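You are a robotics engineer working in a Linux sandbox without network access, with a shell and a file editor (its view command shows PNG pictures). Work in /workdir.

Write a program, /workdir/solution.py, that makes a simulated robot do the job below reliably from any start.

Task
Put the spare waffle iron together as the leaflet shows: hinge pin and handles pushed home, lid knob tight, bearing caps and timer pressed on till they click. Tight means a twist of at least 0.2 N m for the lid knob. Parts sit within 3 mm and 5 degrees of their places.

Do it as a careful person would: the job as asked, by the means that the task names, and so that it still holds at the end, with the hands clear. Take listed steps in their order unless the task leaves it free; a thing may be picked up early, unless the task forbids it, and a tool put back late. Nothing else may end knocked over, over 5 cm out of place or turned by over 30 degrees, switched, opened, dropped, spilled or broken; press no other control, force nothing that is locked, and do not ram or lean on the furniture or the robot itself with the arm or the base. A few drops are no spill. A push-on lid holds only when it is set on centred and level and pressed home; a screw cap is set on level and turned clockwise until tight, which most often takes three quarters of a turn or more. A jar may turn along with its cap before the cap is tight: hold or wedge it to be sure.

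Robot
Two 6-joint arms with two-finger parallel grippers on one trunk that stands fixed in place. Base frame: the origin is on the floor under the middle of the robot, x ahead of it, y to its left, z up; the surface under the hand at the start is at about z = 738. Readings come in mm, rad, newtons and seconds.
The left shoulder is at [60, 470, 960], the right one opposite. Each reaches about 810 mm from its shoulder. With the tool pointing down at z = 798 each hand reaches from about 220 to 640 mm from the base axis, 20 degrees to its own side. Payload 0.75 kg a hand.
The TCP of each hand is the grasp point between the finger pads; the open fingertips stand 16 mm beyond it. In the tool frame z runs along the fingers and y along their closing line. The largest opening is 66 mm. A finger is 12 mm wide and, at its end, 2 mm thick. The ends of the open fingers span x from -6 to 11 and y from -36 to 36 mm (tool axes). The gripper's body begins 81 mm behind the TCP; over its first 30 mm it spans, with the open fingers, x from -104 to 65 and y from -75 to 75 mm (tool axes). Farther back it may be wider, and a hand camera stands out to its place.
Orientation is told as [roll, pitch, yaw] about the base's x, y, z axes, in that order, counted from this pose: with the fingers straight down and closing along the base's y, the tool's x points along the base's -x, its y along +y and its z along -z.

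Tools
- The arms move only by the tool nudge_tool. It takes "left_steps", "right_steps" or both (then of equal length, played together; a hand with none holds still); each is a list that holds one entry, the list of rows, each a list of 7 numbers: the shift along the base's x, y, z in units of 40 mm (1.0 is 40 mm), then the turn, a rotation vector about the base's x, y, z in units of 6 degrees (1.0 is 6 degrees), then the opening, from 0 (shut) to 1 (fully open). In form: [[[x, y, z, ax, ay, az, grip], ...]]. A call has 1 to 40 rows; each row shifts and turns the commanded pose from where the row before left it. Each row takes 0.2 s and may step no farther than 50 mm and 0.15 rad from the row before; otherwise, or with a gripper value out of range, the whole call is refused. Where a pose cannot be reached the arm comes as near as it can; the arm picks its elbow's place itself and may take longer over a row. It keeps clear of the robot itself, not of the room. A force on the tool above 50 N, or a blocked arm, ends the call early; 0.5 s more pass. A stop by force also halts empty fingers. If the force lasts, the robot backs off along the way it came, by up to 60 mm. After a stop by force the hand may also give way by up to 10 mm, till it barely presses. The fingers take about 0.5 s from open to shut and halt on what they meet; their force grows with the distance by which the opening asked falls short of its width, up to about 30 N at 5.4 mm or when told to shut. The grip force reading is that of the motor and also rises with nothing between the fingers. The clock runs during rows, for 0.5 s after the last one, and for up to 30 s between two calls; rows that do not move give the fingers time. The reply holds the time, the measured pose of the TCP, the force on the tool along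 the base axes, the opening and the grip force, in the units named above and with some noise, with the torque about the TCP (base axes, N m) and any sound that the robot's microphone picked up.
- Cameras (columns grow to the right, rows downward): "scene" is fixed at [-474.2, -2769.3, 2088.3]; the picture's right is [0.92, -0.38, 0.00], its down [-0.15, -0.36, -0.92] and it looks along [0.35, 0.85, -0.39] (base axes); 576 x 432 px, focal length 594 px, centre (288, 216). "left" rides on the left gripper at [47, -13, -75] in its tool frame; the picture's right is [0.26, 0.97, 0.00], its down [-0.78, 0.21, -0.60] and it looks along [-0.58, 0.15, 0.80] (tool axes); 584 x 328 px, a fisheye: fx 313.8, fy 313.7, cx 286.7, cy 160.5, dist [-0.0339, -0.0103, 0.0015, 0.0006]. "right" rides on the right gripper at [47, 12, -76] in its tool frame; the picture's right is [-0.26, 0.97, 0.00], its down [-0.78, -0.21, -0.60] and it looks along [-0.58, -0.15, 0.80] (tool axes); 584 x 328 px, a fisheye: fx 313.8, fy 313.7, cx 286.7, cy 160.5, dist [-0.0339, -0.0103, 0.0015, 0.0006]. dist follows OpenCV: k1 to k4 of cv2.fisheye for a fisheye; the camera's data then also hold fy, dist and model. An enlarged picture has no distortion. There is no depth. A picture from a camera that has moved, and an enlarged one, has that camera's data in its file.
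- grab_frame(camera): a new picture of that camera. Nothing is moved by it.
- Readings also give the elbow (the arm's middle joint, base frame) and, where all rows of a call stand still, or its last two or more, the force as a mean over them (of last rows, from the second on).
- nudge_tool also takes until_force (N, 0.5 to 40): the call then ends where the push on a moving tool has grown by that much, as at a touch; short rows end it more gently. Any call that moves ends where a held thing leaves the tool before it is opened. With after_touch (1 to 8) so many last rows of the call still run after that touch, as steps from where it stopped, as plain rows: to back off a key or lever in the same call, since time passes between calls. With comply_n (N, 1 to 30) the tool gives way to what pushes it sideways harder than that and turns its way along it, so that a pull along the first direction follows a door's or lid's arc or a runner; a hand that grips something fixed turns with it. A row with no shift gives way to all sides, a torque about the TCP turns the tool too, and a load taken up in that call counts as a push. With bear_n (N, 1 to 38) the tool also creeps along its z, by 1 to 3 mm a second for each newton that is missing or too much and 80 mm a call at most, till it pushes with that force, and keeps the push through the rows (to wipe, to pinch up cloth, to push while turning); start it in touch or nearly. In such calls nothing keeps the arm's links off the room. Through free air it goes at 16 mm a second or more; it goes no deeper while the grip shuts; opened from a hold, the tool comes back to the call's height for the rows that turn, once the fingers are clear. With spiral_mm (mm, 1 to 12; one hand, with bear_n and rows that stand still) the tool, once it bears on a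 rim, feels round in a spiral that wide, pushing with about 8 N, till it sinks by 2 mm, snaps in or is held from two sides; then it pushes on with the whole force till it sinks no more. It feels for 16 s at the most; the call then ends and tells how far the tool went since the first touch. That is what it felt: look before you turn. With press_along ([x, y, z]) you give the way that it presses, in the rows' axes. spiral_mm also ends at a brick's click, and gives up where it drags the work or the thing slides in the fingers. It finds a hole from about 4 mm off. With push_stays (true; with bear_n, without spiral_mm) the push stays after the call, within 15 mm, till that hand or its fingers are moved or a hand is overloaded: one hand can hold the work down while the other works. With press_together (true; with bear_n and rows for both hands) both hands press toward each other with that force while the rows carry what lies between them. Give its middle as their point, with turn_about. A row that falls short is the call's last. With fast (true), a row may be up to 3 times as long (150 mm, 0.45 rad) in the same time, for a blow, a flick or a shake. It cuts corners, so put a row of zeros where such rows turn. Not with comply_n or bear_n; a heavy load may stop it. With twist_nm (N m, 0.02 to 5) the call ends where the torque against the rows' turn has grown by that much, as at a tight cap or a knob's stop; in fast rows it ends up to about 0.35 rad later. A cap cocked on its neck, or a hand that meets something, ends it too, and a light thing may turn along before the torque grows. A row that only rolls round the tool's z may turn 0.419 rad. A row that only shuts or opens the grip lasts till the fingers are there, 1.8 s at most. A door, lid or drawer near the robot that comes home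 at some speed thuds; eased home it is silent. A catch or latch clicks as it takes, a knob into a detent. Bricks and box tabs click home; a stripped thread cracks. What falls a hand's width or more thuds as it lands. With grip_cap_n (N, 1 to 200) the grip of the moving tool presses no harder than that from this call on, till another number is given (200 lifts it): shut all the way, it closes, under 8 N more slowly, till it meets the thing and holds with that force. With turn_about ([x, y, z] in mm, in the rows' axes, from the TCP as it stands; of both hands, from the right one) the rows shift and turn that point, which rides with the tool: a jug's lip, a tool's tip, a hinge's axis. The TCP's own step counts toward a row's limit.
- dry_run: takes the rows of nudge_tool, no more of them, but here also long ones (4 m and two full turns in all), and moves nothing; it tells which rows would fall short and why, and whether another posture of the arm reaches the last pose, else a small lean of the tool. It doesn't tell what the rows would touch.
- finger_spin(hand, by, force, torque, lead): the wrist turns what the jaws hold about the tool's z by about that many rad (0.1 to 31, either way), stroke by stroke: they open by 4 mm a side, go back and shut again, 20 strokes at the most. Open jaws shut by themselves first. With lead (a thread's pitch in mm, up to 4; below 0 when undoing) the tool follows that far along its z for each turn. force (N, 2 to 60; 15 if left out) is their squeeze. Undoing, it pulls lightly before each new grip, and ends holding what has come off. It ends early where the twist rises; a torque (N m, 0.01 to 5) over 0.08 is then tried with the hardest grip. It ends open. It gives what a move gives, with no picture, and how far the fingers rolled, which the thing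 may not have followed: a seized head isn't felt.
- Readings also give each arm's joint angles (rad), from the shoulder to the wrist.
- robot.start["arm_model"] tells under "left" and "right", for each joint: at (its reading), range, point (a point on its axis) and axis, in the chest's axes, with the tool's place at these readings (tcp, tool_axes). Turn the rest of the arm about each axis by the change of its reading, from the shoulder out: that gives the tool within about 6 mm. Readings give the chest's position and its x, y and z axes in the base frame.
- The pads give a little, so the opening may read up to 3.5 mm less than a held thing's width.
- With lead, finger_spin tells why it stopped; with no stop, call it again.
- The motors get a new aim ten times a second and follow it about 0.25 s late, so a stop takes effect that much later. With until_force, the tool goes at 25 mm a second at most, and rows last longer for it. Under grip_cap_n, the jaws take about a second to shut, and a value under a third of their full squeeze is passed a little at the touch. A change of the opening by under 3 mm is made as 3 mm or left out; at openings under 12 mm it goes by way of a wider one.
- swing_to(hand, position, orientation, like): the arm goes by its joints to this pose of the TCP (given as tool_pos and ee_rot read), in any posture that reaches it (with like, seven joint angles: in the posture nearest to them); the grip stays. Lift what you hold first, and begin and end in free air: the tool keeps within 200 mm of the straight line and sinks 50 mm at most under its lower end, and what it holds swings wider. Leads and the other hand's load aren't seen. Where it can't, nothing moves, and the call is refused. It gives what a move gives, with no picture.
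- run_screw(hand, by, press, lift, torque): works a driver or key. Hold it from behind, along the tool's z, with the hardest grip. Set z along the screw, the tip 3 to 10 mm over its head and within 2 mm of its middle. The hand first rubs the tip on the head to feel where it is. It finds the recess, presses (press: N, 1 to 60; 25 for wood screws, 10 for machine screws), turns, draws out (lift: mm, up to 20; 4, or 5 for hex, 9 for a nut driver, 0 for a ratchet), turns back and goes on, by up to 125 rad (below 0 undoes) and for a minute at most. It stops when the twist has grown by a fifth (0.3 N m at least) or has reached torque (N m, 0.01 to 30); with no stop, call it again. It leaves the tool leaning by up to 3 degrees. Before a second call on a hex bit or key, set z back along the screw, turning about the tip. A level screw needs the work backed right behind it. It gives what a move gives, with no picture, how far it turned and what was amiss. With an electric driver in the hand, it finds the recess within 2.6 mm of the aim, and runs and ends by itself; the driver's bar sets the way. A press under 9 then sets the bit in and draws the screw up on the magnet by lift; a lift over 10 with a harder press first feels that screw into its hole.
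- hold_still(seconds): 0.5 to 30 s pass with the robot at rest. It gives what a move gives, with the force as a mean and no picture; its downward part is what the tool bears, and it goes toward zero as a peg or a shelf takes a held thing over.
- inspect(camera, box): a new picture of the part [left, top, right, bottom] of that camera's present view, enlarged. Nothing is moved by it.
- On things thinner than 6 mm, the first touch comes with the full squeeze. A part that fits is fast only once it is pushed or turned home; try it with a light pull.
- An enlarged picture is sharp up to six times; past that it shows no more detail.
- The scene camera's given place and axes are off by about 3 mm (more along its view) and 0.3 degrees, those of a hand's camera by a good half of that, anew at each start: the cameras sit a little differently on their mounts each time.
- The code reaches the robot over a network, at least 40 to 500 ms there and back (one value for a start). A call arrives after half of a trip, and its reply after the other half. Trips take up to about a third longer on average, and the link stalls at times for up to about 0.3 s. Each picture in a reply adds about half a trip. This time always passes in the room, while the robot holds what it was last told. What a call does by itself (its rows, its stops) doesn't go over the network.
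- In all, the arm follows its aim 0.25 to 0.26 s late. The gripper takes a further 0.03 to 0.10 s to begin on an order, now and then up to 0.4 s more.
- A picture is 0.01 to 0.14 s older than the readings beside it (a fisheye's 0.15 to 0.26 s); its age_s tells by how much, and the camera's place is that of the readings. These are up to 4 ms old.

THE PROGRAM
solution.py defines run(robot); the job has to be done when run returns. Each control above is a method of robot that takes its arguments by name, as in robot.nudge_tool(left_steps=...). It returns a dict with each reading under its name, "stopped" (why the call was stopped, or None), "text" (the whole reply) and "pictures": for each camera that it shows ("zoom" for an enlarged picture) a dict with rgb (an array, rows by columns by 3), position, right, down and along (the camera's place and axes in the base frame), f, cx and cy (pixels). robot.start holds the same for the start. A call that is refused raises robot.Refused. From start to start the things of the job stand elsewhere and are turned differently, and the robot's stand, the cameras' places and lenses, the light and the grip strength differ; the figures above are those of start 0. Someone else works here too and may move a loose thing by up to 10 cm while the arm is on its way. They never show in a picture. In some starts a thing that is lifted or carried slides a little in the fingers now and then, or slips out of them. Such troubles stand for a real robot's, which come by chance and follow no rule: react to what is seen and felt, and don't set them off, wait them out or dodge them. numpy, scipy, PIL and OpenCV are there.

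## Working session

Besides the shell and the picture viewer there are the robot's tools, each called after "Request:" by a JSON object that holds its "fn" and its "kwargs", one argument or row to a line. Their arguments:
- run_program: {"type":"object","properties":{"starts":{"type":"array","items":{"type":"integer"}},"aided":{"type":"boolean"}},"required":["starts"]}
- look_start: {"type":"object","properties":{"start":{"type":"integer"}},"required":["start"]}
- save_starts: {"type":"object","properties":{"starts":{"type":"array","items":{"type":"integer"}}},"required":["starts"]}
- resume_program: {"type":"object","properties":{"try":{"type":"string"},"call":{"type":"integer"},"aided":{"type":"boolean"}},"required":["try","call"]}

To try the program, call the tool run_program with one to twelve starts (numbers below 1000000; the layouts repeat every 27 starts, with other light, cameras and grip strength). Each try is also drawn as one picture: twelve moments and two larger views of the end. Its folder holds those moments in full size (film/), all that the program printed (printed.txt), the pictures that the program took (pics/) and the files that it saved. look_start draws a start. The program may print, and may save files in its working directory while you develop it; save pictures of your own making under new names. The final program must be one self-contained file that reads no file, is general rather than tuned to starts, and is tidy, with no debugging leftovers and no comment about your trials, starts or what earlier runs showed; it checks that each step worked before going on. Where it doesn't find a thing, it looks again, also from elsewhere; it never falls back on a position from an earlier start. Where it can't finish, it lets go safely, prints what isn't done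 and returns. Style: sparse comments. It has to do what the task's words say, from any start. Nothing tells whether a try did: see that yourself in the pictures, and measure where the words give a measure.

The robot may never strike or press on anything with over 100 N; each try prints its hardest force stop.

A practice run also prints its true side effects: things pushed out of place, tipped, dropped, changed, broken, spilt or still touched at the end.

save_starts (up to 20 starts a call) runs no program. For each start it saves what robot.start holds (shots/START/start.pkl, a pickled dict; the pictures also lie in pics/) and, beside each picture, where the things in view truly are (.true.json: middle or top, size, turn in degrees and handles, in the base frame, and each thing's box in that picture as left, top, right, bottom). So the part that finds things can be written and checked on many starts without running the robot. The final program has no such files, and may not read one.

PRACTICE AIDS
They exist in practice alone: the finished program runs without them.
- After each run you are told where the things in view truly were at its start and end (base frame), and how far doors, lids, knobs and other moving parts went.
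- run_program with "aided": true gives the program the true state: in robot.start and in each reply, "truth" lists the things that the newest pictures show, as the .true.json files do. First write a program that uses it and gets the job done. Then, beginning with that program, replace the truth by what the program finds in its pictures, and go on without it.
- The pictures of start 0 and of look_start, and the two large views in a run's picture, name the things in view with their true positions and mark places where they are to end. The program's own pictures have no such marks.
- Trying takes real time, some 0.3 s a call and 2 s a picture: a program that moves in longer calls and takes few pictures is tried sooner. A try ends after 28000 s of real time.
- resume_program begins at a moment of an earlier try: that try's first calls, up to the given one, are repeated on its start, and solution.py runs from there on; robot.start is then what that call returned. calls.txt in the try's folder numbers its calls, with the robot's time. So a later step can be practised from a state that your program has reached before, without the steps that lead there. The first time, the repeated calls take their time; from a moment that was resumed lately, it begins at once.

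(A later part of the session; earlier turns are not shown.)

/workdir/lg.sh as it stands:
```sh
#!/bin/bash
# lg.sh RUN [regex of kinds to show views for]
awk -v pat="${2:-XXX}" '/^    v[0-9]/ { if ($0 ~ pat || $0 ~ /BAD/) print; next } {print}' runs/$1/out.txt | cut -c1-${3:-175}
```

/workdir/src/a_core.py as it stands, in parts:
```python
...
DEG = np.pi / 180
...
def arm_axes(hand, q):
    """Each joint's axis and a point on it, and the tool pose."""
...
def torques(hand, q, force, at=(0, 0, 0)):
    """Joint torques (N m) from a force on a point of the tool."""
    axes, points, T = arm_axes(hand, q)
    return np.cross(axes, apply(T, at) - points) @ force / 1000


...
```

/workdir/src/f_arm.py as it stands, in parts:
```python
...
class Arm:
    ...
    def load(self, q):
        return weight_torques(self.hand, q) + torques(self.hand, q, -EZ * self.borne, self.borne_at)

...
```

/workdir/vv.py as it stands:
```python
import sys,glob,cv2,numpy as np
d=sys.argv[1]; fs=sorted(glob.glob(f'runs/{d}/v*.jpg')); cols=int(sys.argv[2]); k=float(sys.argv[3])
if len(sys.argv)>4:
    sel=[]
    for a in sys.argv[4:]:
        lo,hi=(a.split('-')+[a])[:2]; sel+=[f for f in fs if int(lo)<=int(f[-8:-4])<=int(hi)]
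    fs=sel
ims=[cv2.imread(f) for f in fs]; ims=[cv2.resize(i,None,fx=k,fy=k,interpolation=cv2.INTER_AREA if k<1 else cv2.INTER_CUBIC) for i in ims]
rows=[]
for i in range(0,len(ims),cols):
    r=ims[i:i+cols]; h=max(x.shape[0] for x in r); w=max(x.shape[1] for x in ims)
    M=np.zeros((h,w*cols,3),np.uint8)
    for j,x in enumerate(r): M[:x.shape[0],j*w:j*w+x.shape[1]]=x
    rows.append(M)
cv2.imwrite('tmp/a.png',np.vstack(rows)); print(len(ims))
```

```bash
cd /workdir; ./lg.sh 024_start24 "grid|lid " 150
```

```text
#### step 7 fit_eared c502 t920 cpu1
== take eared grid left c502 r 638 tilt 30 slant 0
    v504 l eared grid    ok  m0.84 n364 s 1.0 d(-1.4 -0.7 0.4 | -0.1 -0.1 0.1) err [ 0.5   3.33 -2.32] 0.2
    v504 l bossed grid   ok  m0.74 n 90 s10.0 d(-0.7 -1.0 0.7 | 0.1 0.3 0.0) err [ 1.    3.39 -2.19] -0.0
      adv c510 l F0.0 left 1.6 off (-1.0 0.5 1.3 | 0.0 -0.0 -0.0) w18.5 f[-14.   6.   5.] dq[ 0.1  1.  -0.2 -0.2 -0.4  0.1]
      adv c511 l F0.0 left 1.2 off (0.4 -0.0 1.6 | -0.1 -0.2 0.0) w18.5 f[-14.   6.   5.] dq[ 0.1  1.2 -0.3 -0.1 -0.3 -0. ]
      adv c512 l F2.0 left 0.4 off (1.5 -1.2 1.5 | -0.1 -0.4 -0.2) w18.5 f[-13.   6.   6.] dq[-0.1  1.2  0.2 -0.1 -0.2  0.1]
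    v515 l eared grid    ok  m0.77 n247 s10.4 d(0.1 7.0 -5.5 | 1.1 3.5 2.7) err [0.78 4.27 6.24] 0.3
   held w6.0 (0.1 0.3 1.8 | -4.5 0.6 -0.5)
    v518 l eared grid    ok  m0.77 n248 s 0.3 d(-0.2 0.3 -0.7 | 0.1 0.6 0.2) err [-0.6   0.31  1.97] 0.4
    v519 r eared grid    ok  m0.74 n359 s26.3 d(1.8 0.7 -2.6 | 0.8 0.9 0.2) err [-0.65  0.31  5.75] -0.4
    v524 l eared grid    ok  m0.78 n257 s 3.8 d(-0.5 0.6 -1.7 | 0.4 1.1 0.2) err [-0.43  1.85  1.33] 0.4
    v525 r eared grid    ok  m0.74 n349 s 2.0 d(0.1 -0.2 0.7 | 0.2 0.1 -0.0) err [-0.3   1.51  1.67] 0.4
      adv c527 l F0.0 left 14.0 off (-0.8 0.8 14.0 | 0.2 0.1 -0.2) w6.0 f[ 6. -9. -0.] dq[-0.1  0.3  0.3 -0.4 -0.2  0.8]
      adv c528 l F0.0 left 11.3 off (-0.8 0.1 11.3 | -0.1 0.1 -0.3) w6.0 f[ 1. -4.  2.] dq[-0.1  1.   0.3 -0.6  0.   0.9]
      adv c529 l F0.0 left 10.1 off (-0.2 0.9 10.1 | -0.0 0.1 -0.2) w6.0 f[-1.  0.  2.] dq[ 0.   1.1  0.2 -0.7 -0.1  1. ]
      adv c530 l F0.0 left 9.0 off (-0.6 0.2 9.0 | -0.1 0.1 -0.3) w6.0 f[-6. 10. -2.] dq[ 0.1  1.1 -0.3 -0.7 -0.1  1. ]
      adv c531 l F0.0 left 8.3 off (-0.7 0.1 8.3 | -0.0 0.1 -0.3) w6.0 f[-8. 13. -2.] dq[ 0.1  1.1 -0.2 -0.7 -0.3  1. ]
      adv c532 l F2.0 left 7.1 off (-0.6 -1.3 7.1 | -0.3 0.1 -0.3) w6.0 f[-5.  8. -1.] dq[ 0.1  1.1  0.  -0.7  0.2  1. ]
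      adv c533 l F2.0 left 2.3 off (-1.7 1.3 2.3 | 0.3 0.3 0.3) w6.0 f[-4.  8. -2.] dq[-0.   1.1  0.3 -0.2  0.1  0.2]
      adv c534 l F2.0 left -1.6 off (-1.8 1.1 -1.6 | 0.5 0.3 0.3) w6.0 f[-1.  1.  2.] dq[-0.3  0.9  0.9 -0.3 -0.7  0.2]
    v535 l eared grid    ok  m0.79 n248 s 0.0 d(-0.1 0.4 -0.6 | 0.0 0.4 0.3) err [-0.63  1.1  -0.01] 0.5
    v536 r eared grid    ok  m0.78 n348 s 2.1 d(0.1 -0.5 0.6 | 0.2 -0.1 -0.1) err [-0.67  0.95  0.27] 0.5
    v541 l eared grid    ok  m0.79 n386 s 0.6 d(0.8 -0.3 -1.2 | -0.2 -1.0 0.0) err [ 0.09  1.24 -0.82] 0.5
    v542 r eared grid    ok  m0.80 n348 s 1.7 d(0.5 -0.4 -0.4 | -0.1 -0.0 -0.1) err [ 0.03  0.88 -1.31] 0.5
   REPORT c542 eared grid vs seat (-0.4 -1.5 0.9 | -0.4 -0.1 0.5) truth [403.0, -123.0, 872.0] z[859.0, 884.0] yaw -84.0
## saved s8 542
#### step 8 fit_bossed c542 t984 cpu8
== take bossed grid left c542 r 552 tilt 40 slant 0
    v544 l bossed grid   ok  m0.81 n201 s 3.1 d(0.5 -0.6 0.9 | 0.1 0.1 -0.8) err [ 0.47  2.9  -2.44] -0.0
      adv c548 l F0.0 left -0.5 off (-0.1 -0.8 -1.3 | 0.1 -0.1 -0.3) w42.0 f[-9.  4.  4.] dq[-0.2  0.9  0.  -0.3 -0.1 -0.2]
    v551 l bossed grid   ok  m0.77 n131 s 2.9 d(-1.3 0.8 0.1 | -0.5 -0.6 0.0) err [-0.22  3.3  -1.33] 0.0
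   held w21.0 (-2.4 -0.1 0.2 | -0.1 0.8 0.1)
    v554 l bossed grid   ok  m0.79 n132 s 0.8 d(0.0 -0.3 0.1 | 0.3 0.4 -0.0) err [-0.59  1.67  0.1 ] 0.0
    v555 r bossed grid   ok  m0.75 n251 s 2.4 d(0.3 1.0 0.2 | -0.2 -0.1 -0.0) err [-0.86  1.41 -0.03] -0.0
    v555 r eared grid    ok  m0.79 n186 s 2.7 d(0.1 -0.7 0.1 | 0.1 0.1 -0.0) err [-0.18  0.87 -1.45] 0.4
    v560 l bossed grid   ok  m0.79 n132 s 0.9 d(0.2 -0.2 0.1 | 0.2 0.2 -0.0) err [-0.35  0.74 -0.29] 0.0
    v561 r bossed grid   ok  m0.74 n247 s 1.9 d(-0.0 0.6 0.2 | -0.3 -0.2 0.1) err [-0.37  0.54 -0.34] 0.0
    v561 r eared grid    ok  m0.84 n106 s 1.2 d(0.4 -0.1 0.1 | 0.0 0.0 -0.1) err [-0.03  0.68 -1.64] 0.4
      adv c563 l F0.0 left 7.3 off (-0.1 -0.4 7.3 | -0.4 -0.0 0.3) w21.0 f[ 10. -17.  -3.] dq[ 0.1 -0.5  0.5  0.1 -0.2 -0.2]
      adv c564 l F2.0 left 6.1 off (-0.9 0.3 6.1 | 0.0 0.0 -0.1) w21.0 f[-6. 12. -2.] dq[ 0.1  1.1 -0.2 -0.1  0.   0.1]
      adv c565 l F2.0 left 4.7 off (-1.0 0.9 4.7 | 0.2 0.1 -0.0) w21.0 f[-8. 15. -3.] dq[-0.   1.  -0.1 -0.2 -0.6  0.3]
      adv c566 l F2.0 left 5.5 off (-0.2 0.1 5.5 | -0.2 0.1 0.4) w21.0 f[-4.  6.  0.] dq[-0.1  1.1  0.   0.  -0.4 -0.3]
      adv c567 l F4.7 left 1.1 off (-0.5 1.3 1.1 | 0.5 0.3 0.3) w21.0 f[-4.  7. -1.] dq[-0.1  1.1  0.3  0.2 -0.5 -0.4]
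      adv c568 l F4.7 left 0.5 off (0.1 0.2 0.5 | 0.2 -0.0 0.2) w21.0 f[ 4. -8.  7.] dq[-0.1  1.3  1.4  0.3 -0.4 -0.4]
    v569 l bossed grid   ok  m0.78 n132 s 0.3 d(0.3 -0.1 0.1 | 0.2 0.3 -0.1) err [ 0.35  0.3  -1.18] 0.0
    v570 r bossed grid   ok  m0.70 n204 s 1.6 d(0.1 0.4 0.2 | -0.3 -0.4 0.0) err [ 0.25  0.23 -1.22] 0.0
    v570 r eared grid    ok  m0.84 n 53 s 3.7 d(0.2 0.1 -0.1 | 0.1 0.1 -0.1) err [-0.94 -0.44 -1.74] 0.4
    v575 l bossed grid   ok  m0.82 n213 s 1.6 d(1.0 2.3 0.4 | 0.5 0.1 -0.2) err [ 0.5   0.69 -0.8 ] 0.0
    v575 l eared grid    ok  m0.82 n 21 s 2.0 d(-0.3 0.2 -0.0 | 0.0 -0.0 0.1) err [ 0.12  0.61 -1.82] 0.4
    v576 r bossed grid   ok  m0.68 n293 s 6.7 d(0.4 0.5 -0.1 | -0.5 -0.3 0.4) err [ 0.09  0.41 -1.11] 0.0
   REPORT c576 bossed grid vs seat (1.6 2.2 0.7 | 0.2 -0.2 0.2) truth [402.0, -124.0, 907.0] z[878.0, 936.0] yaw 158.0
## saved s9 576
#### step 9 fit_lid c576 t1042 cpu16
== take lid right c576 r 402 tilt 0 slant 0
    v578 r lid           ok  m0.67 n293 s 4.9 d(0.5 0.1 1.4 | -0.0 0.1 0.3) err [ 0.33 -1.92 -2.9 ] 0.4
      adv c582 r F0.0 left -0.1 off (-1.9 0.1 -0.1 | -0.0 0.3 -0.2) w39.0 f[-6.  2.  2.] dq[ 0.2  0.4  0.2  0.3 -0.6 -0.2]
    v585 r lid           ok  m0.60 n215 s 1.9 d(0.6 0.3 0.6 | -0.3 0.5 -0.2) err [-0.27 -1.4  -1.15] -0.1
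   held w23.8 (1.2 -0.3 -0.3 | -0.3 -0.6 0.2)
    v590 r lid           ok  m0.68 n217 s 1.0 d(0.5 0.3 -0.8 | 0.4 -0.3 0.2) err [0.44 0.1  1.81] -0.0
    v591 l lid           ok  m0.65 n237 s 5.5 d(-0.5 0.5 -0.5 | 0.4 -0.5 0.1) err [0.72 0.25 1.14] 0.0
    v591 l bossed grid   ok  m0.66 n 94 s 8.7 d(1.0 0.3 0.2 | 0.0 0.3 -0.1) err [-0.08  0.31 -1.27] 0.0
    v591 l eared grid    ok  m0.74 n 99 s33.3 d(0.2 -1.1 0.3 | 0.3 -0.3 0.1) err [-0.05  0.52 -2.03] 0.5
    v596 r lid           ok  m0.67 n216 s 3.9 d(0.1 -0.2 -0.4 | -0.1 0.4 0.1) err [ 0.48  1.09 -0.76] -0.1
    v597 l lid           ok  m0.64 n233 s 4.1 d(0.2 -0.0 -0.6 | 0.3 -0.2 0.1) err [ 0.45  0.97 -0.25] -0.0
    v597 l bossed grid   BAD m0.31 n 91 s34.1 d(0.4 1.0 1.0 | -0.5 -0.2 -0.3) err [-0.08  0.35 -1.4 ] -0.0
    v597 l eared grid    ok  m0.72 n 86 s17.7 d(-0.3 -0.7 -0.2 | 0.1 -0.3 0.1) err [-0.14  0.53 -2.15] 0.5
      adv c599 r F0.0 left 10.4 off (-0.0 0.5 10.4 | 0.0 0.0 -0.1) w23.8 f[-4. -3. -4.] dq[ 0.1  0.8  0.7  0.1 -0.5 -0.2]
      adv c600 r F0.0 left 7.3 off (0.8 0.8 7.3 | 0.0 0.0 -0.1) w23.8 f[ 0.  1. -0.] dq[ 0.1  0.7  1.1  0.  -0.9 -0.1]
      adv c601 r F0.0 left 5.4 off (1.0 0.7 5.4 | 0.2 0.0 -0.0) w23.8 f[ 2.  2. -2.] dq[ 0.2  0.1  1.2 -0.2 -1.   0. ]
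      adv c602 r F0.0 left 2.6 off (0.5 0.3 2.6 | 0.2 0.0 -0.0) w23.8 f[ 7.  6. -2.] dq[ 0.4 -0.   0.9 -0.3 -0.7  0.2]
      adv c603 r F0.0 left 1.5 off (2.1 0.2 1.6 | 0.5 -0.3 0.5) w23.8 f[3. 1. 2.] dq[ 0.5  0.8  1.  -0.3 -0.5  0.9]
      adv c604 r F0.0 left 0.7 off (1.8 0.1 0.7 | 0.5 -0.3 0.4) w23.8 f[ 2. -1.  0.] dq[ 0.5  1.   0.8 -0.3 -0.1  0.8]
      adv c605 r F0.0 left 0.7 off (1.3 0.1 0.7 | 0.4 -0.2 0.2) w23.8 f[-2. -1. -1.] dq[ 0.5  1.   0.7 -0.3 -0.2  0.6]
      adv c606 r F2.0 left -1.1 off (1.1 -0.1 -1.1 | 0.4 -0.2 -0.1) w23.8 f[ 0. -0.  2.] dq[ 0.5  1.2  0.5 -0.3  0.1  0.4]
    v607 r lid           ok  m0.66 n204 s 0.4 d(-0.4 0.0 0.5 | -0.2 1.2 -0.2) err [0.59 1.76 5.01] -0.5
    v607 r bossed grid   ok  m0.73 n 20 s 6.8 d(-0.6 -0.8 0.4 | 0.0 -0.0 -0.0) err [-0.91  0.52 -1.44] 0.0
    v608 l lid           ok  m0.63 n240 s 6.5 d(0.4 0.4 0.4 | 0.4 -0.4 0.3) err [0.29 1.34 4.73] -0.3
    v608 l bossed grid   BAD m0.28 n 83 s30.3 d(-0.1 0.4 0.6 | -0.3 -0.4 -7.4) err [-0.89  0.52 -1.51] -0.0
    v608 l eared grid    ok  m0.77 n 75 s12.4 d(-0.1 -0.4 -0.2 | -0.0 -0.3 0.2) err [-0.21  0.56 -2.28] 0.6
   REPORT c608 lid vs seat (-0.2 0.9 18.5 | 0.3 1.4 -0.1) truth [408.0, -187.0, 921.0] z[892.0, 949.0] yaw -85.0
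      adv c609 r F0.0 left 17.3 off (2.1 -2.2 17.3 | 0.6 -0.1 0.2) w23.8 f[-12. -12.  -5.] dq[ 0.8  1.3 -0.2 -0.5 -0.3  0.7]
      adv c610 r F2.0 left 16.0 off (2.3 -2.1 16.0 | 0.2 -0.0 0.2) w23.8 f[ -9. -11.  -3.] dq[ 0.8  1.2  0.1 -0.3 -0.4  0.9]
      adv c611 r F2.0 left 13.7 off (2.8 -2.0 13.7 | 0.2 0.1 0.1) w23.8 f[-2. -4.  0.] dq[ 0.8  1.   1.1 -0.3 -0.8  0.9]
      adv c612 r F2.0 left 11.6 off (2.9 -2.4 11.6 | 0.3 -0.0 0.1) w23.8 f[6. 3. 5.] dq[ 0.8  0.8  0.9 -0.3 -0.6  1. ]
      adv c613 r F2.0 left 10.7 off (2.9 -2.2 10.7 | 0.3 -0.1 0.1) w23.8 f[-6. -7.  2.] dq[ 0.8  1.2  1.  -0.3 -0.7  0.9]
      adv c614 r F2.0 left 10.7 off (2.9 -2.2 10.7 | 0.3 -0.1 0.1) w23.8 f[ 0. -2.  5.] dq[ 0.8  1.2  1.1 -0.3 -0.9  0.9]
      adv c615 r F4.7 left 7.6 off (2.7 -2.7 7.6 | 0.4 -0.2 0.0) w23.8 f[-1. -1.  5.] dq[ 0.8  1.6  0.6 -0.3 -0.1  0.8]
      adv c616 r F4.7 left 7.6 off (2.4 -2.7 7.6 | 0.3 -0.1 -0.1) w23.8 f[-2. -4.  6.] dq[ 0.8  1.7  0.5 -0.3 -0.4  0.7]
      adv c617 r F6.0 left 7.7 off (3.2 -2.2 7.7 | 0.2 -0.2 0.1) w23.8 f[ -8. -11.   3.] dq[ 0.8  1.6  0.6 -0.1 -0.6  0.8]
    v618 r lid           ok  m0.66 n208 s 2.9 d(-3.2 -0.3 3.9 | 0.1 5.0 0.3) err [ 0.5   2.74 19.92] 0.4
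    v618 r bossed grid   BAD m0.37 n 26 s 2.6 d(0.0 0.3 -0.3 | -0.0 -0.0 0.0) err [-3.89 -0.46 -0.58] -0.0
    v619 l lid           ok  m0.64 n253 s 0.7 d(0.1 -0.2 -0.1 | 0.0 0.0 0.2) err [ 0.35  2.64 19.88] 0.5
    v619 l bossed grid   ok  m0.52 n 83 s13.1 d(-0.3 0.1 0.5 | -0.2 -0.2 -1.2) err [-3.89 -0.53 -0.47] -0.0
    v619 l eared grid    ok  m0.70 n 55 s26.7 d(-0.1 1.3 -0.6 | -0.0 0.1 -0.1) err [-2.08 -0.38 -1.44] 0.5
    v624 r lid           ok  m0.64 n356 s 0.7 d(0.2 -0.8 1.3 | 0.7 -0.1 -0.7) err [-0.41  2.25 21.89] -0.2
    v624 r bossed grid   BAD m0.32 n 25 s 3.4 d(-0.4 0.5 -0.4 | 0.0 0.0 0.0) err [-3.89 -0.54 -0.49] -0.0
    v625 l lid           ok  m0.68 n206 s 5.5 d(0.0 -0.2 -1.0 | -0.3 -0.1 0.3) err [-0.64  2.39 21.16] -0.1
   REPORT c625 lid vs seat (-0.7 1.6 12.0 | 0.8 5.0 -0.0) truth [413.0, -186.0, 910.0] z[869.0, 951.0] yaw -84.0
## saved s10 625
```

```bash
cd /workdir; rm -f tmp/a.png; python vv.py 024_start24 3 1.0 536 570 596 597 607 608 618 619 624
```

```text
9
```

View /workdir/tmp/a.png

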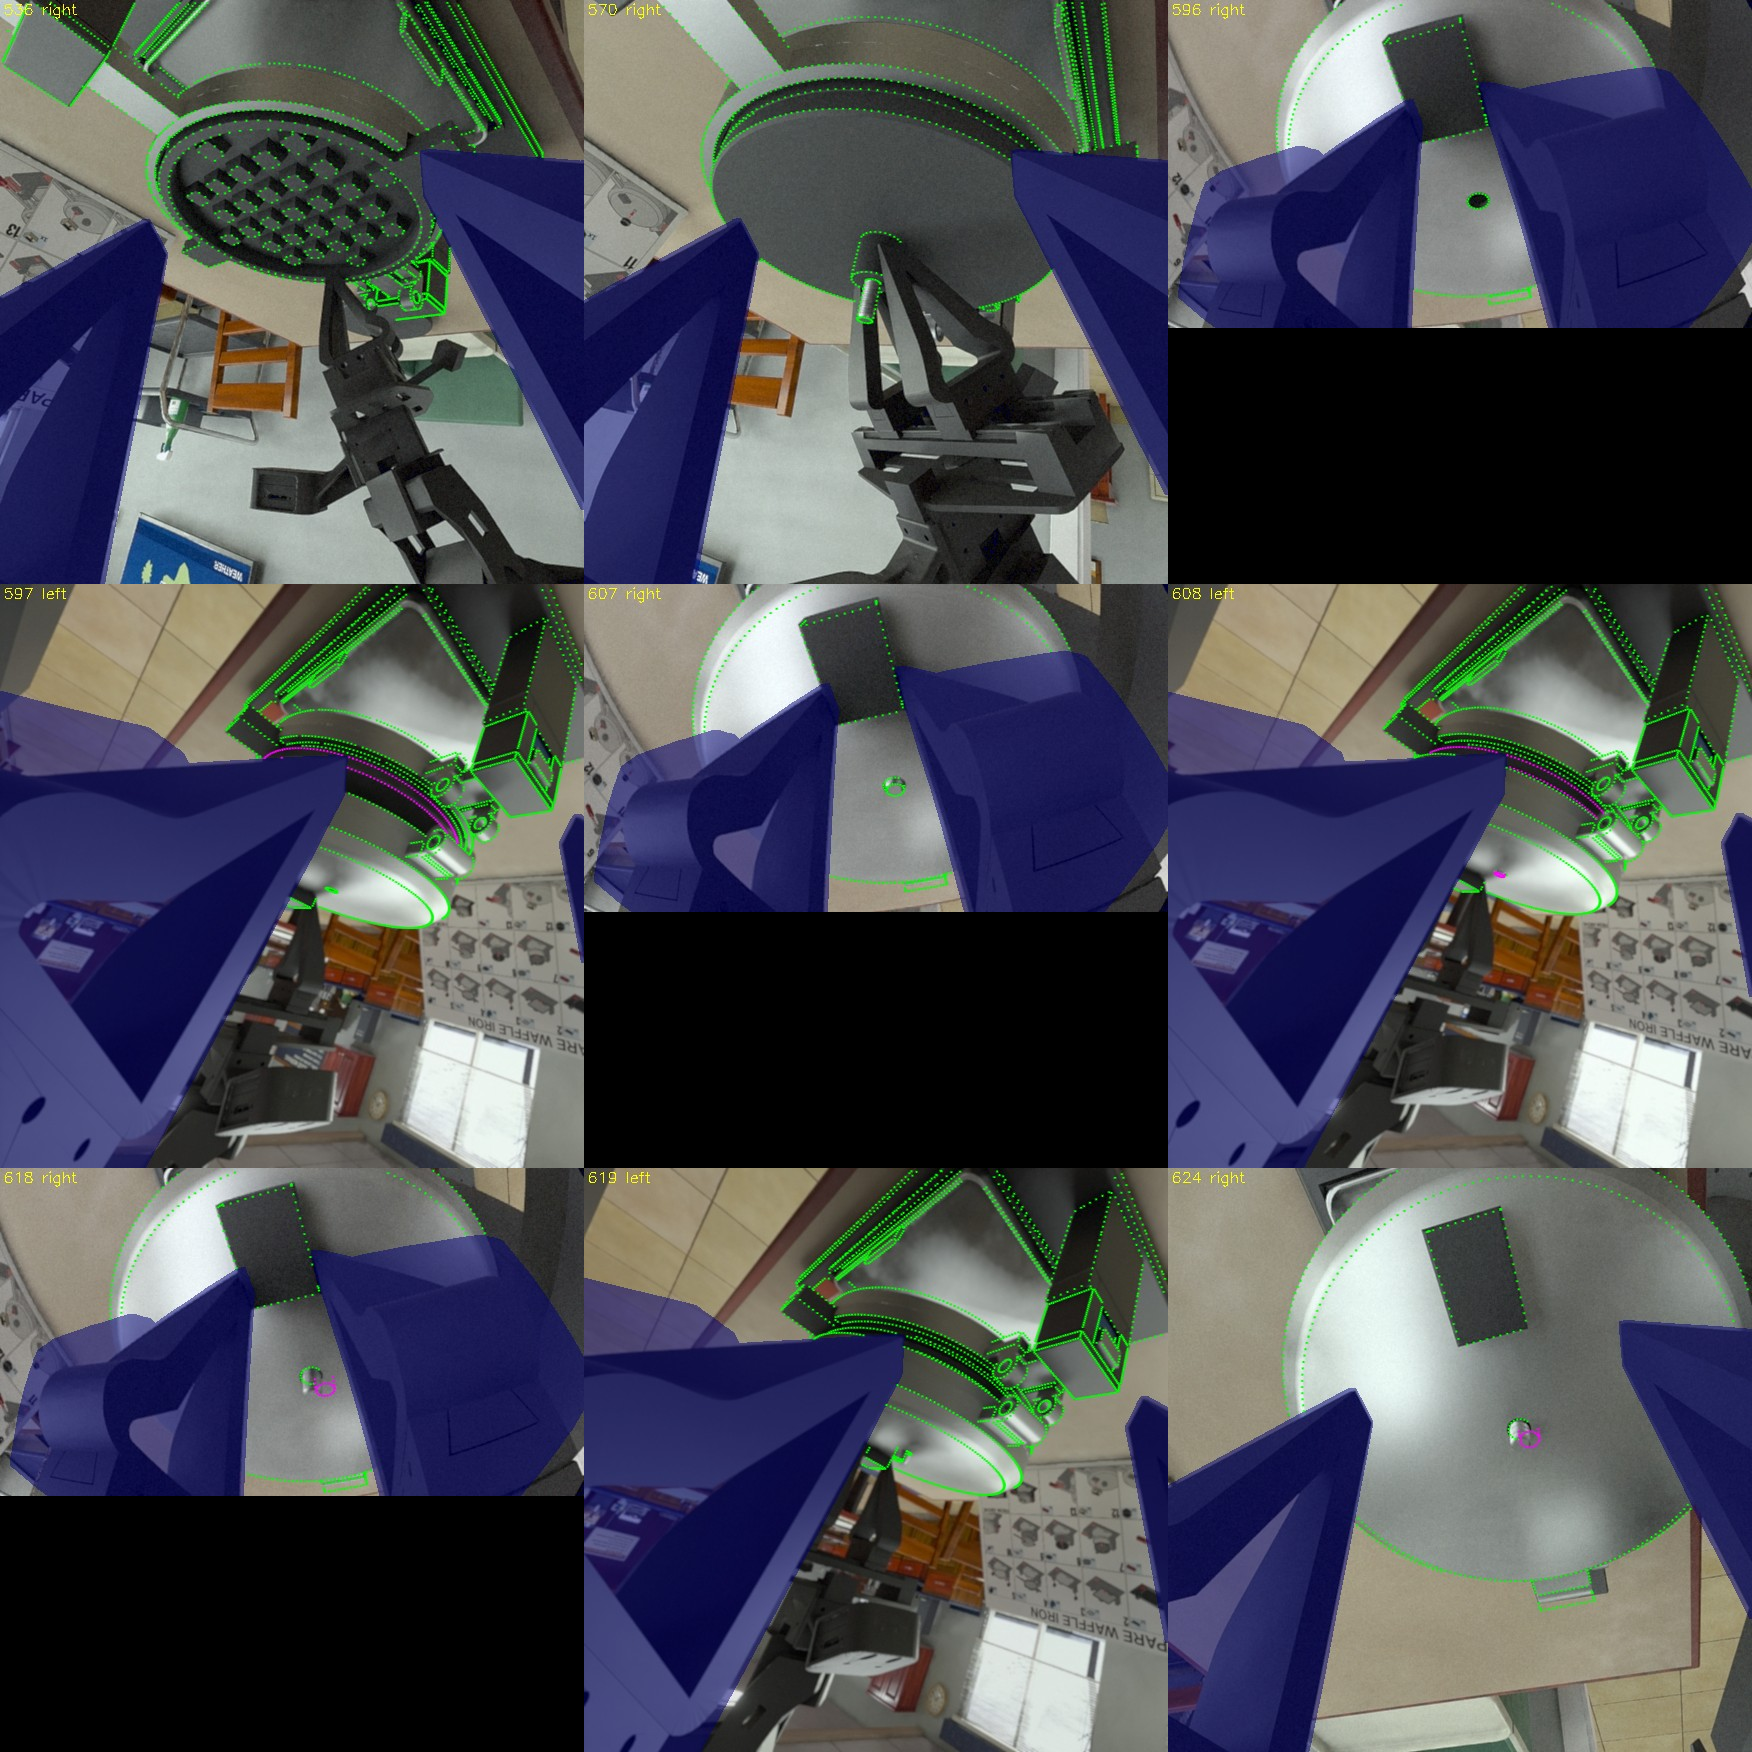

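```bash
cd /workdir; cat > tmp/t.py <<'E'
import pickle,numpy as np,glob
np.set_printoptions(suppress=True,precision=2,linewidth=200)
exec(''.join(open(f).read() for f in sorted(glob.glob('src/[a-f]_*.py'))))
M=pickle.load(open('runs/024_start24/moves.pkl','rb'))
for hand,lo,hi in (('left',519,536),('right',592,620)):
    m=[x for x in M if x['hand']==hand and lo<=x['n']<=hi]
    for a,b in zip(m,m[1:]):
        tau=torques(hand,b['q'],b['force'])+arm_axes(hand,b['q'])[0]@b['moment']
        print(b['n'],'daim',(b['aim']-a['aim'])/DEG,'dq',(b['q']-a['q'])/DEG,'lag',(b['aim']-b['q'])/DEG,'tau',tau)
E
python tmp/t.py; sed -n 525,530p runs/024_start24/calls.txt | cut -c1-300
```

```text
521 daim [ 0.32  0.06  0.13 -0.67 -0.28  0.58] dq [-0.01  0.05  0.04 -0.64 -0.23  0.91] lag [ 0.28 -0.75  0.04 -0.4  -0.84  1.1 ] tau [-0.01 -1.29 -1.07 -0.14 -0.2  -0.04]
522 daim [ 0.23 -0.2  -0.02  0.33 -0.05 -0.48] dq [ 0.27  0.14 -0.13  0.06  0.09  0.07] lag [ 0.24 -1.09  0.15 -0.13 -0.98  0.55] tau [-0.3   0.81  1.85 -0.13  1.31 -0.14]
523 daim [-0.11 -1.3   0.14  0.04 -0.14 -0.41] dq [-0.01 -0.02  0.34  0.05 -0.38 -0.16] lag [ 0.14 -2.38 -0.05 -0.14 -0.75  0.3 ] tau [ 0.35  1.5  -1.89 -0.12 -2.12 -0.03]
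526 daim [-0.46 -0.88  1.57  0.79 -1.9  -0.35] dq [-0.21 -0.55  1.89  0.69 -2.38 -0.6 ] lag [-0.11 -2.71 -0.37 -0.04 -0.27  0.55] tau [ 1.29  1.68 -3.95 -0.21 -3.75 -0.1 ]
527 daim [-0.17  1.31  0.49 -0.47 -0.52  0.86] dq [-0.18  0.01  0.55 -0.09 -0.36  0.46] lag [-0.1  -1.41 -0.42 -0.41 -0.43  0.95] tau [-0.01  0.02 -2.18 -0.21 -1.6  -0.05]
528 daim [ 0.01  0.83  0.32 -0.13 -0.46  0.22] dq [-0.01  0.11  0.35  0.02 -0.67  0.12] lag [-0.08 -0.7  -0.45 -0.56 -0.21  1.05] tau [ 0.75 -1.36 -1.45 -0.04 -0.53 -0.1 ]
529 daim [ 0.03  0.14  0.05 -0.11 -0.38  0.18] dq [-0.09  0.01  0.21 -0.05 -0.2   0.06] lag [ 0.04 -0.56 -0.62 -0.62 -0.39  1.18] tau [ 0.17 -0.83 -0.23 -0.02  0.31 -0.03]
530 daim [ 0.16  0.07 -0.48 -0.05 -0.17  0.08] dq [ 0.06  0.12  0.   -0.02 -0.15  0.09] lag [ 0.14 -0.62 -1.1  -0.66 -0.4   1.17] tau [-0.41  2.16  3.9   0.19  2.55 -0.09]
531 daim [-0.    0.06  0.1  -0.05 -0.15  0.08] dq [ 0.03  0.08 -0.01 -0.08 -0.01  0.09] lag [ 0.11 -0.63 -0.99 -0.63 -0.55  1.15] tau [-0.53  2.27  4.65  0.24  3.1  -0.03]
532 daim [-0.01  0.27  0.14  0.09  0.19 -0.02] dq [ 0.    0.2  -0.1   0.14 -0.33 -0.01] lag [ 0.1  -0.56 -0.75 -0.69 -0.03  1.14] tau [-0.23  1.16  2.59 -0.05  1.64 -0.15]
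533 daim [-0.    0.07  0.81 -0.05  0.04  0.08] dq [ 0.11  0.14  0.53 -0.57  0.21  0.89] lag [-0.01 -0.63 -0.46 -0.17 -0.2   0.33] tau [-0.78  1.61  2.75  0.1   1.56  0.03]
534 daim [-0.2   0.27  0.52 -0.21 -0.86  0.2 ] dq [ 0.04  0.41 -0.04 -0.13 -0.11  0.18] lag [-0.25 -0.76  0.09 -0.24 -0.95  0.35] tau [-0.22 -0.55  0.11 -0.11  0.46 -0.03]
593 daim [ 0.27  0.26  0.23  0.06 -0.31  0.45] dq [ 0.01  0.33  0.13  0.09 -0.23  0.46] lag [ 0.38 -0.8  -0.14  0.32 -0.62  0.24] tau [-0.11  0.42  0.05 -0.37  0.1  -0.02]
594 daim [ 0.14 -0.54  0.05 -0.13 -0.04 -0.35] dq [ 0.28 -0.04  0.15  0.12 -0.14 -0.31] lag [ 0.24 -1.31 -0.24  0.07 -0.52  0.2 ] tau [-0.14  1.36 -0.15 -0.34 -0.58  0.  ]
595 daim [-0.27 -0.25 -0.62 -0.17  0.35  0.37] dq [-0.27  0.03 -0.05  0.04  0.27  0.01] lag [ 0.25 -1.6  -0.81 -0.14 -0.43  0.56] tau [-0.08  3.34  2.49 -0.19  0.17  0.  ]
598 daim [ 0.36  1.03 -0.31 -0.34 -0.45  0.5 ] dq [ 0.36  0.29 -0.2  -0.58 -0.01  0.97] lag [ 0.24 -0.86 -0.92  0.09 -0.88  0.09] tau [-0.1   3.18  5.36 -0.14  2.75  0.01]
599 daim [-0.27  0.07  1.34  0.4  -0.76 -0.61] dq [-0.1   0.14  0.65  0.27 -1.   -0.37] lag [ 0.08 -0.93 -0.23  0.23 -0.63 -0.16] tau [-0.03  1.62  2.26 -0.28  0.94  0.01]
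600 daim [ 0.    0.18  0.6  -0.07 -0.77 -0.  ] dq [-0.03  0.29  0.15 -0.   -0.44 -0.02] lag [ 0.11 -1.04  0.21  0.15 -0.96 -0.13] tau [ 0.32  0.46  0.17 -0.16  0.17 -0.  ]
601 daim [ 0.   -0.53  0.4  -0.07 -0.53 -0.  ] dq [-0.08  0.02  0.34  0.14 -0.46 -0.16] lag [ 0.2  -1.58  0.27 -0.06 -1.03  0.03] tau [ 0.04  1.23  0.21 -0.25 -0.35  0.03]
602 daim [ 0.17 -0.14  0.24 -0.14 -0.32  0.21] dq [ 0.   -0.01  0.57 -0.   -0.55  0.01] lag [ 0.36 -1.71 -0.05 -0.19 -0.8   0.23] tau [-0.13  1.25 -1.53 -0.22 -1.54 -0.  ]
603 daim [ 0.03  0.82  0.34 -0.   -0.46  0.07] dq [-0.13 -0.02  0.24 -0.02 -0.64 -0.64] lag [ 0.52 -0.87  0.05 -0.17 -0.63  0.94] tau [-0.24 -0.8  -1.17 -0.14 -0.41 -0.13]
604 daim [ 0.    0.18 -0.   -0.    0.3   0.  ] dq [ 0.02 -0.02  0.19  0.   -0.17  0.13] lag [ 0.51 -0.67 -0.14 -0.17 -0.16  0.81] tau [-0.6  -0.56 -0.68 -0.22 -0.52 -0.13]
605 daim [ 0.    0.   -0.13 -0.   -0.    0.  ] dq [ 0.03  0.01 -0.02  0.02  0.14  0.2 ] lag [ 0.48 -0.69 -0.25 -0.19 -0.29  0.61] tau [ 0.23  0.26  0.64  0.12  0.11 -0.08]
606 daim [-0.    0.21  0.12  0.   -0.01  0.  ] dq [ 0.01  0.04  0.3   0.   -0.33  0.24] lag [ 0.47 -0.51 -0.43 -0.19  0.03  0.37] tau [-0.14 -0.9  -0.69  0.1  -0.21 -0.02]
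609 daim [ 0.28  1.26 -2.47 -0.84  0.85 -1.07] dq [-0.09  1.17 -1.82 -0.62  1.27 -1.41] lag [ 0.85 -0.41 -1.08 -0.4  -0.39  0.72] tau [-0.56  1.94  5.47  0.11  3.04 -0.03]
610 daim [0.   0.17 0.03 0.   0.13 0.28] dq [ 0.09  0.3  -0.23 -0.22  0.23  0.13] lag [ 0.76 -0.54 -0.82 -0.18 -0.49  0.87] tau [-1.02  1.26  4.12 -0.13  2.41 -0.1 ]
611 daim [ 0.    0.05  1.01 -0.   -0.51  0.  ] dq [-0.03  0.29 -0.01  0.02 -0.15 -0.03] lag [ 0.79 -0.77  0.2  -0.2  -0.84  0.9 ] tau [-0.52 -0.55  0.51 -0.02  0.38 -0.04]
612 daim [ 0.   -0.21  0.28 -0.   -0.39  0.01] dq [-0.06 -0.06  0.5   0.02 -0.6  -0.05] lag [ 0.85 -0.92 -0.02 -0.23 -0.63  0.96] tau [-0.51 -2.36 -3.08 -0.14 -1.17 -0.06]
613 daim [ 0.    0.41  0.25 -0.   -0.35  0.01] dq [ 0.03  0.03  0.12 -0.03 -0.2   0.04] lag [ 0.82 -0.54  0.12 -0.2  -0.78  0.92] tau [-0.55 -1.07  1.37 -0.18  1.34 -0.1 ]
614 daim [ 0.    0.04  0.11 -0.   -0.15  0.  ] dq [0. 0. 0. 0. 0. 0.] lag [ 0.82 -0.5   0.22 -0.2  -0.93  0.92] tau [-0.84 -2.18 -0.98 -0.34  0.33 -0.07]
615 daim [-0.    0.29  0.18  0.01 -0.02  0.  ] dq [-0.02 -0.04  0.67 -0.02 -0.75  0.11] lag [ 0.84 -0.18 -0.27 -0.17 -0.19  0.81] tau [ 0.11 -2.54 -1.35  0.23 -0.12 -0.05]
616 daim [ 0.    0.15 -0.13 -0.   -0.22  0.01] dq [ 0.03  0.01 -0.02 -0.01  0.09  0.15] lag [ 0.81 -0.04 -0.38 -0.16 -0.5   0.67] tau [-0.75 -2.4  -0.38 -0.31  1.04 -0.06]
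617 daim [-0.    0.14 -0.27  0.   -0.01  0.  ] dq [ 0.03  0.18 -0.3  -0.11  0.12 -0.1 ] lag [ 0.78 -0.08 -0.35 -0.05 -0.63  0.77] tau [-1.19 -1.05  2.78 -0.32  2.65 -0.07]
620 daim [-0.57 -1.02  0.19  0.05 -0.02 -0.68] dq [-0.05 -0.04  0.08  0.11  0.17 -0.03] lag [ 0.26 -1.06 -0.23 -0.1  -0.81  0.12] tau [-0.19  0.49  2.33 -0.1   1.55 -0.02]
525 963.3 s inspect
526 965.4 s nudge_tool
527 966.8 s nudge_tool
528 968.1 s nudge_tool
529 969.4 s nudge_tool
530 970.6 s nudge_tool
```

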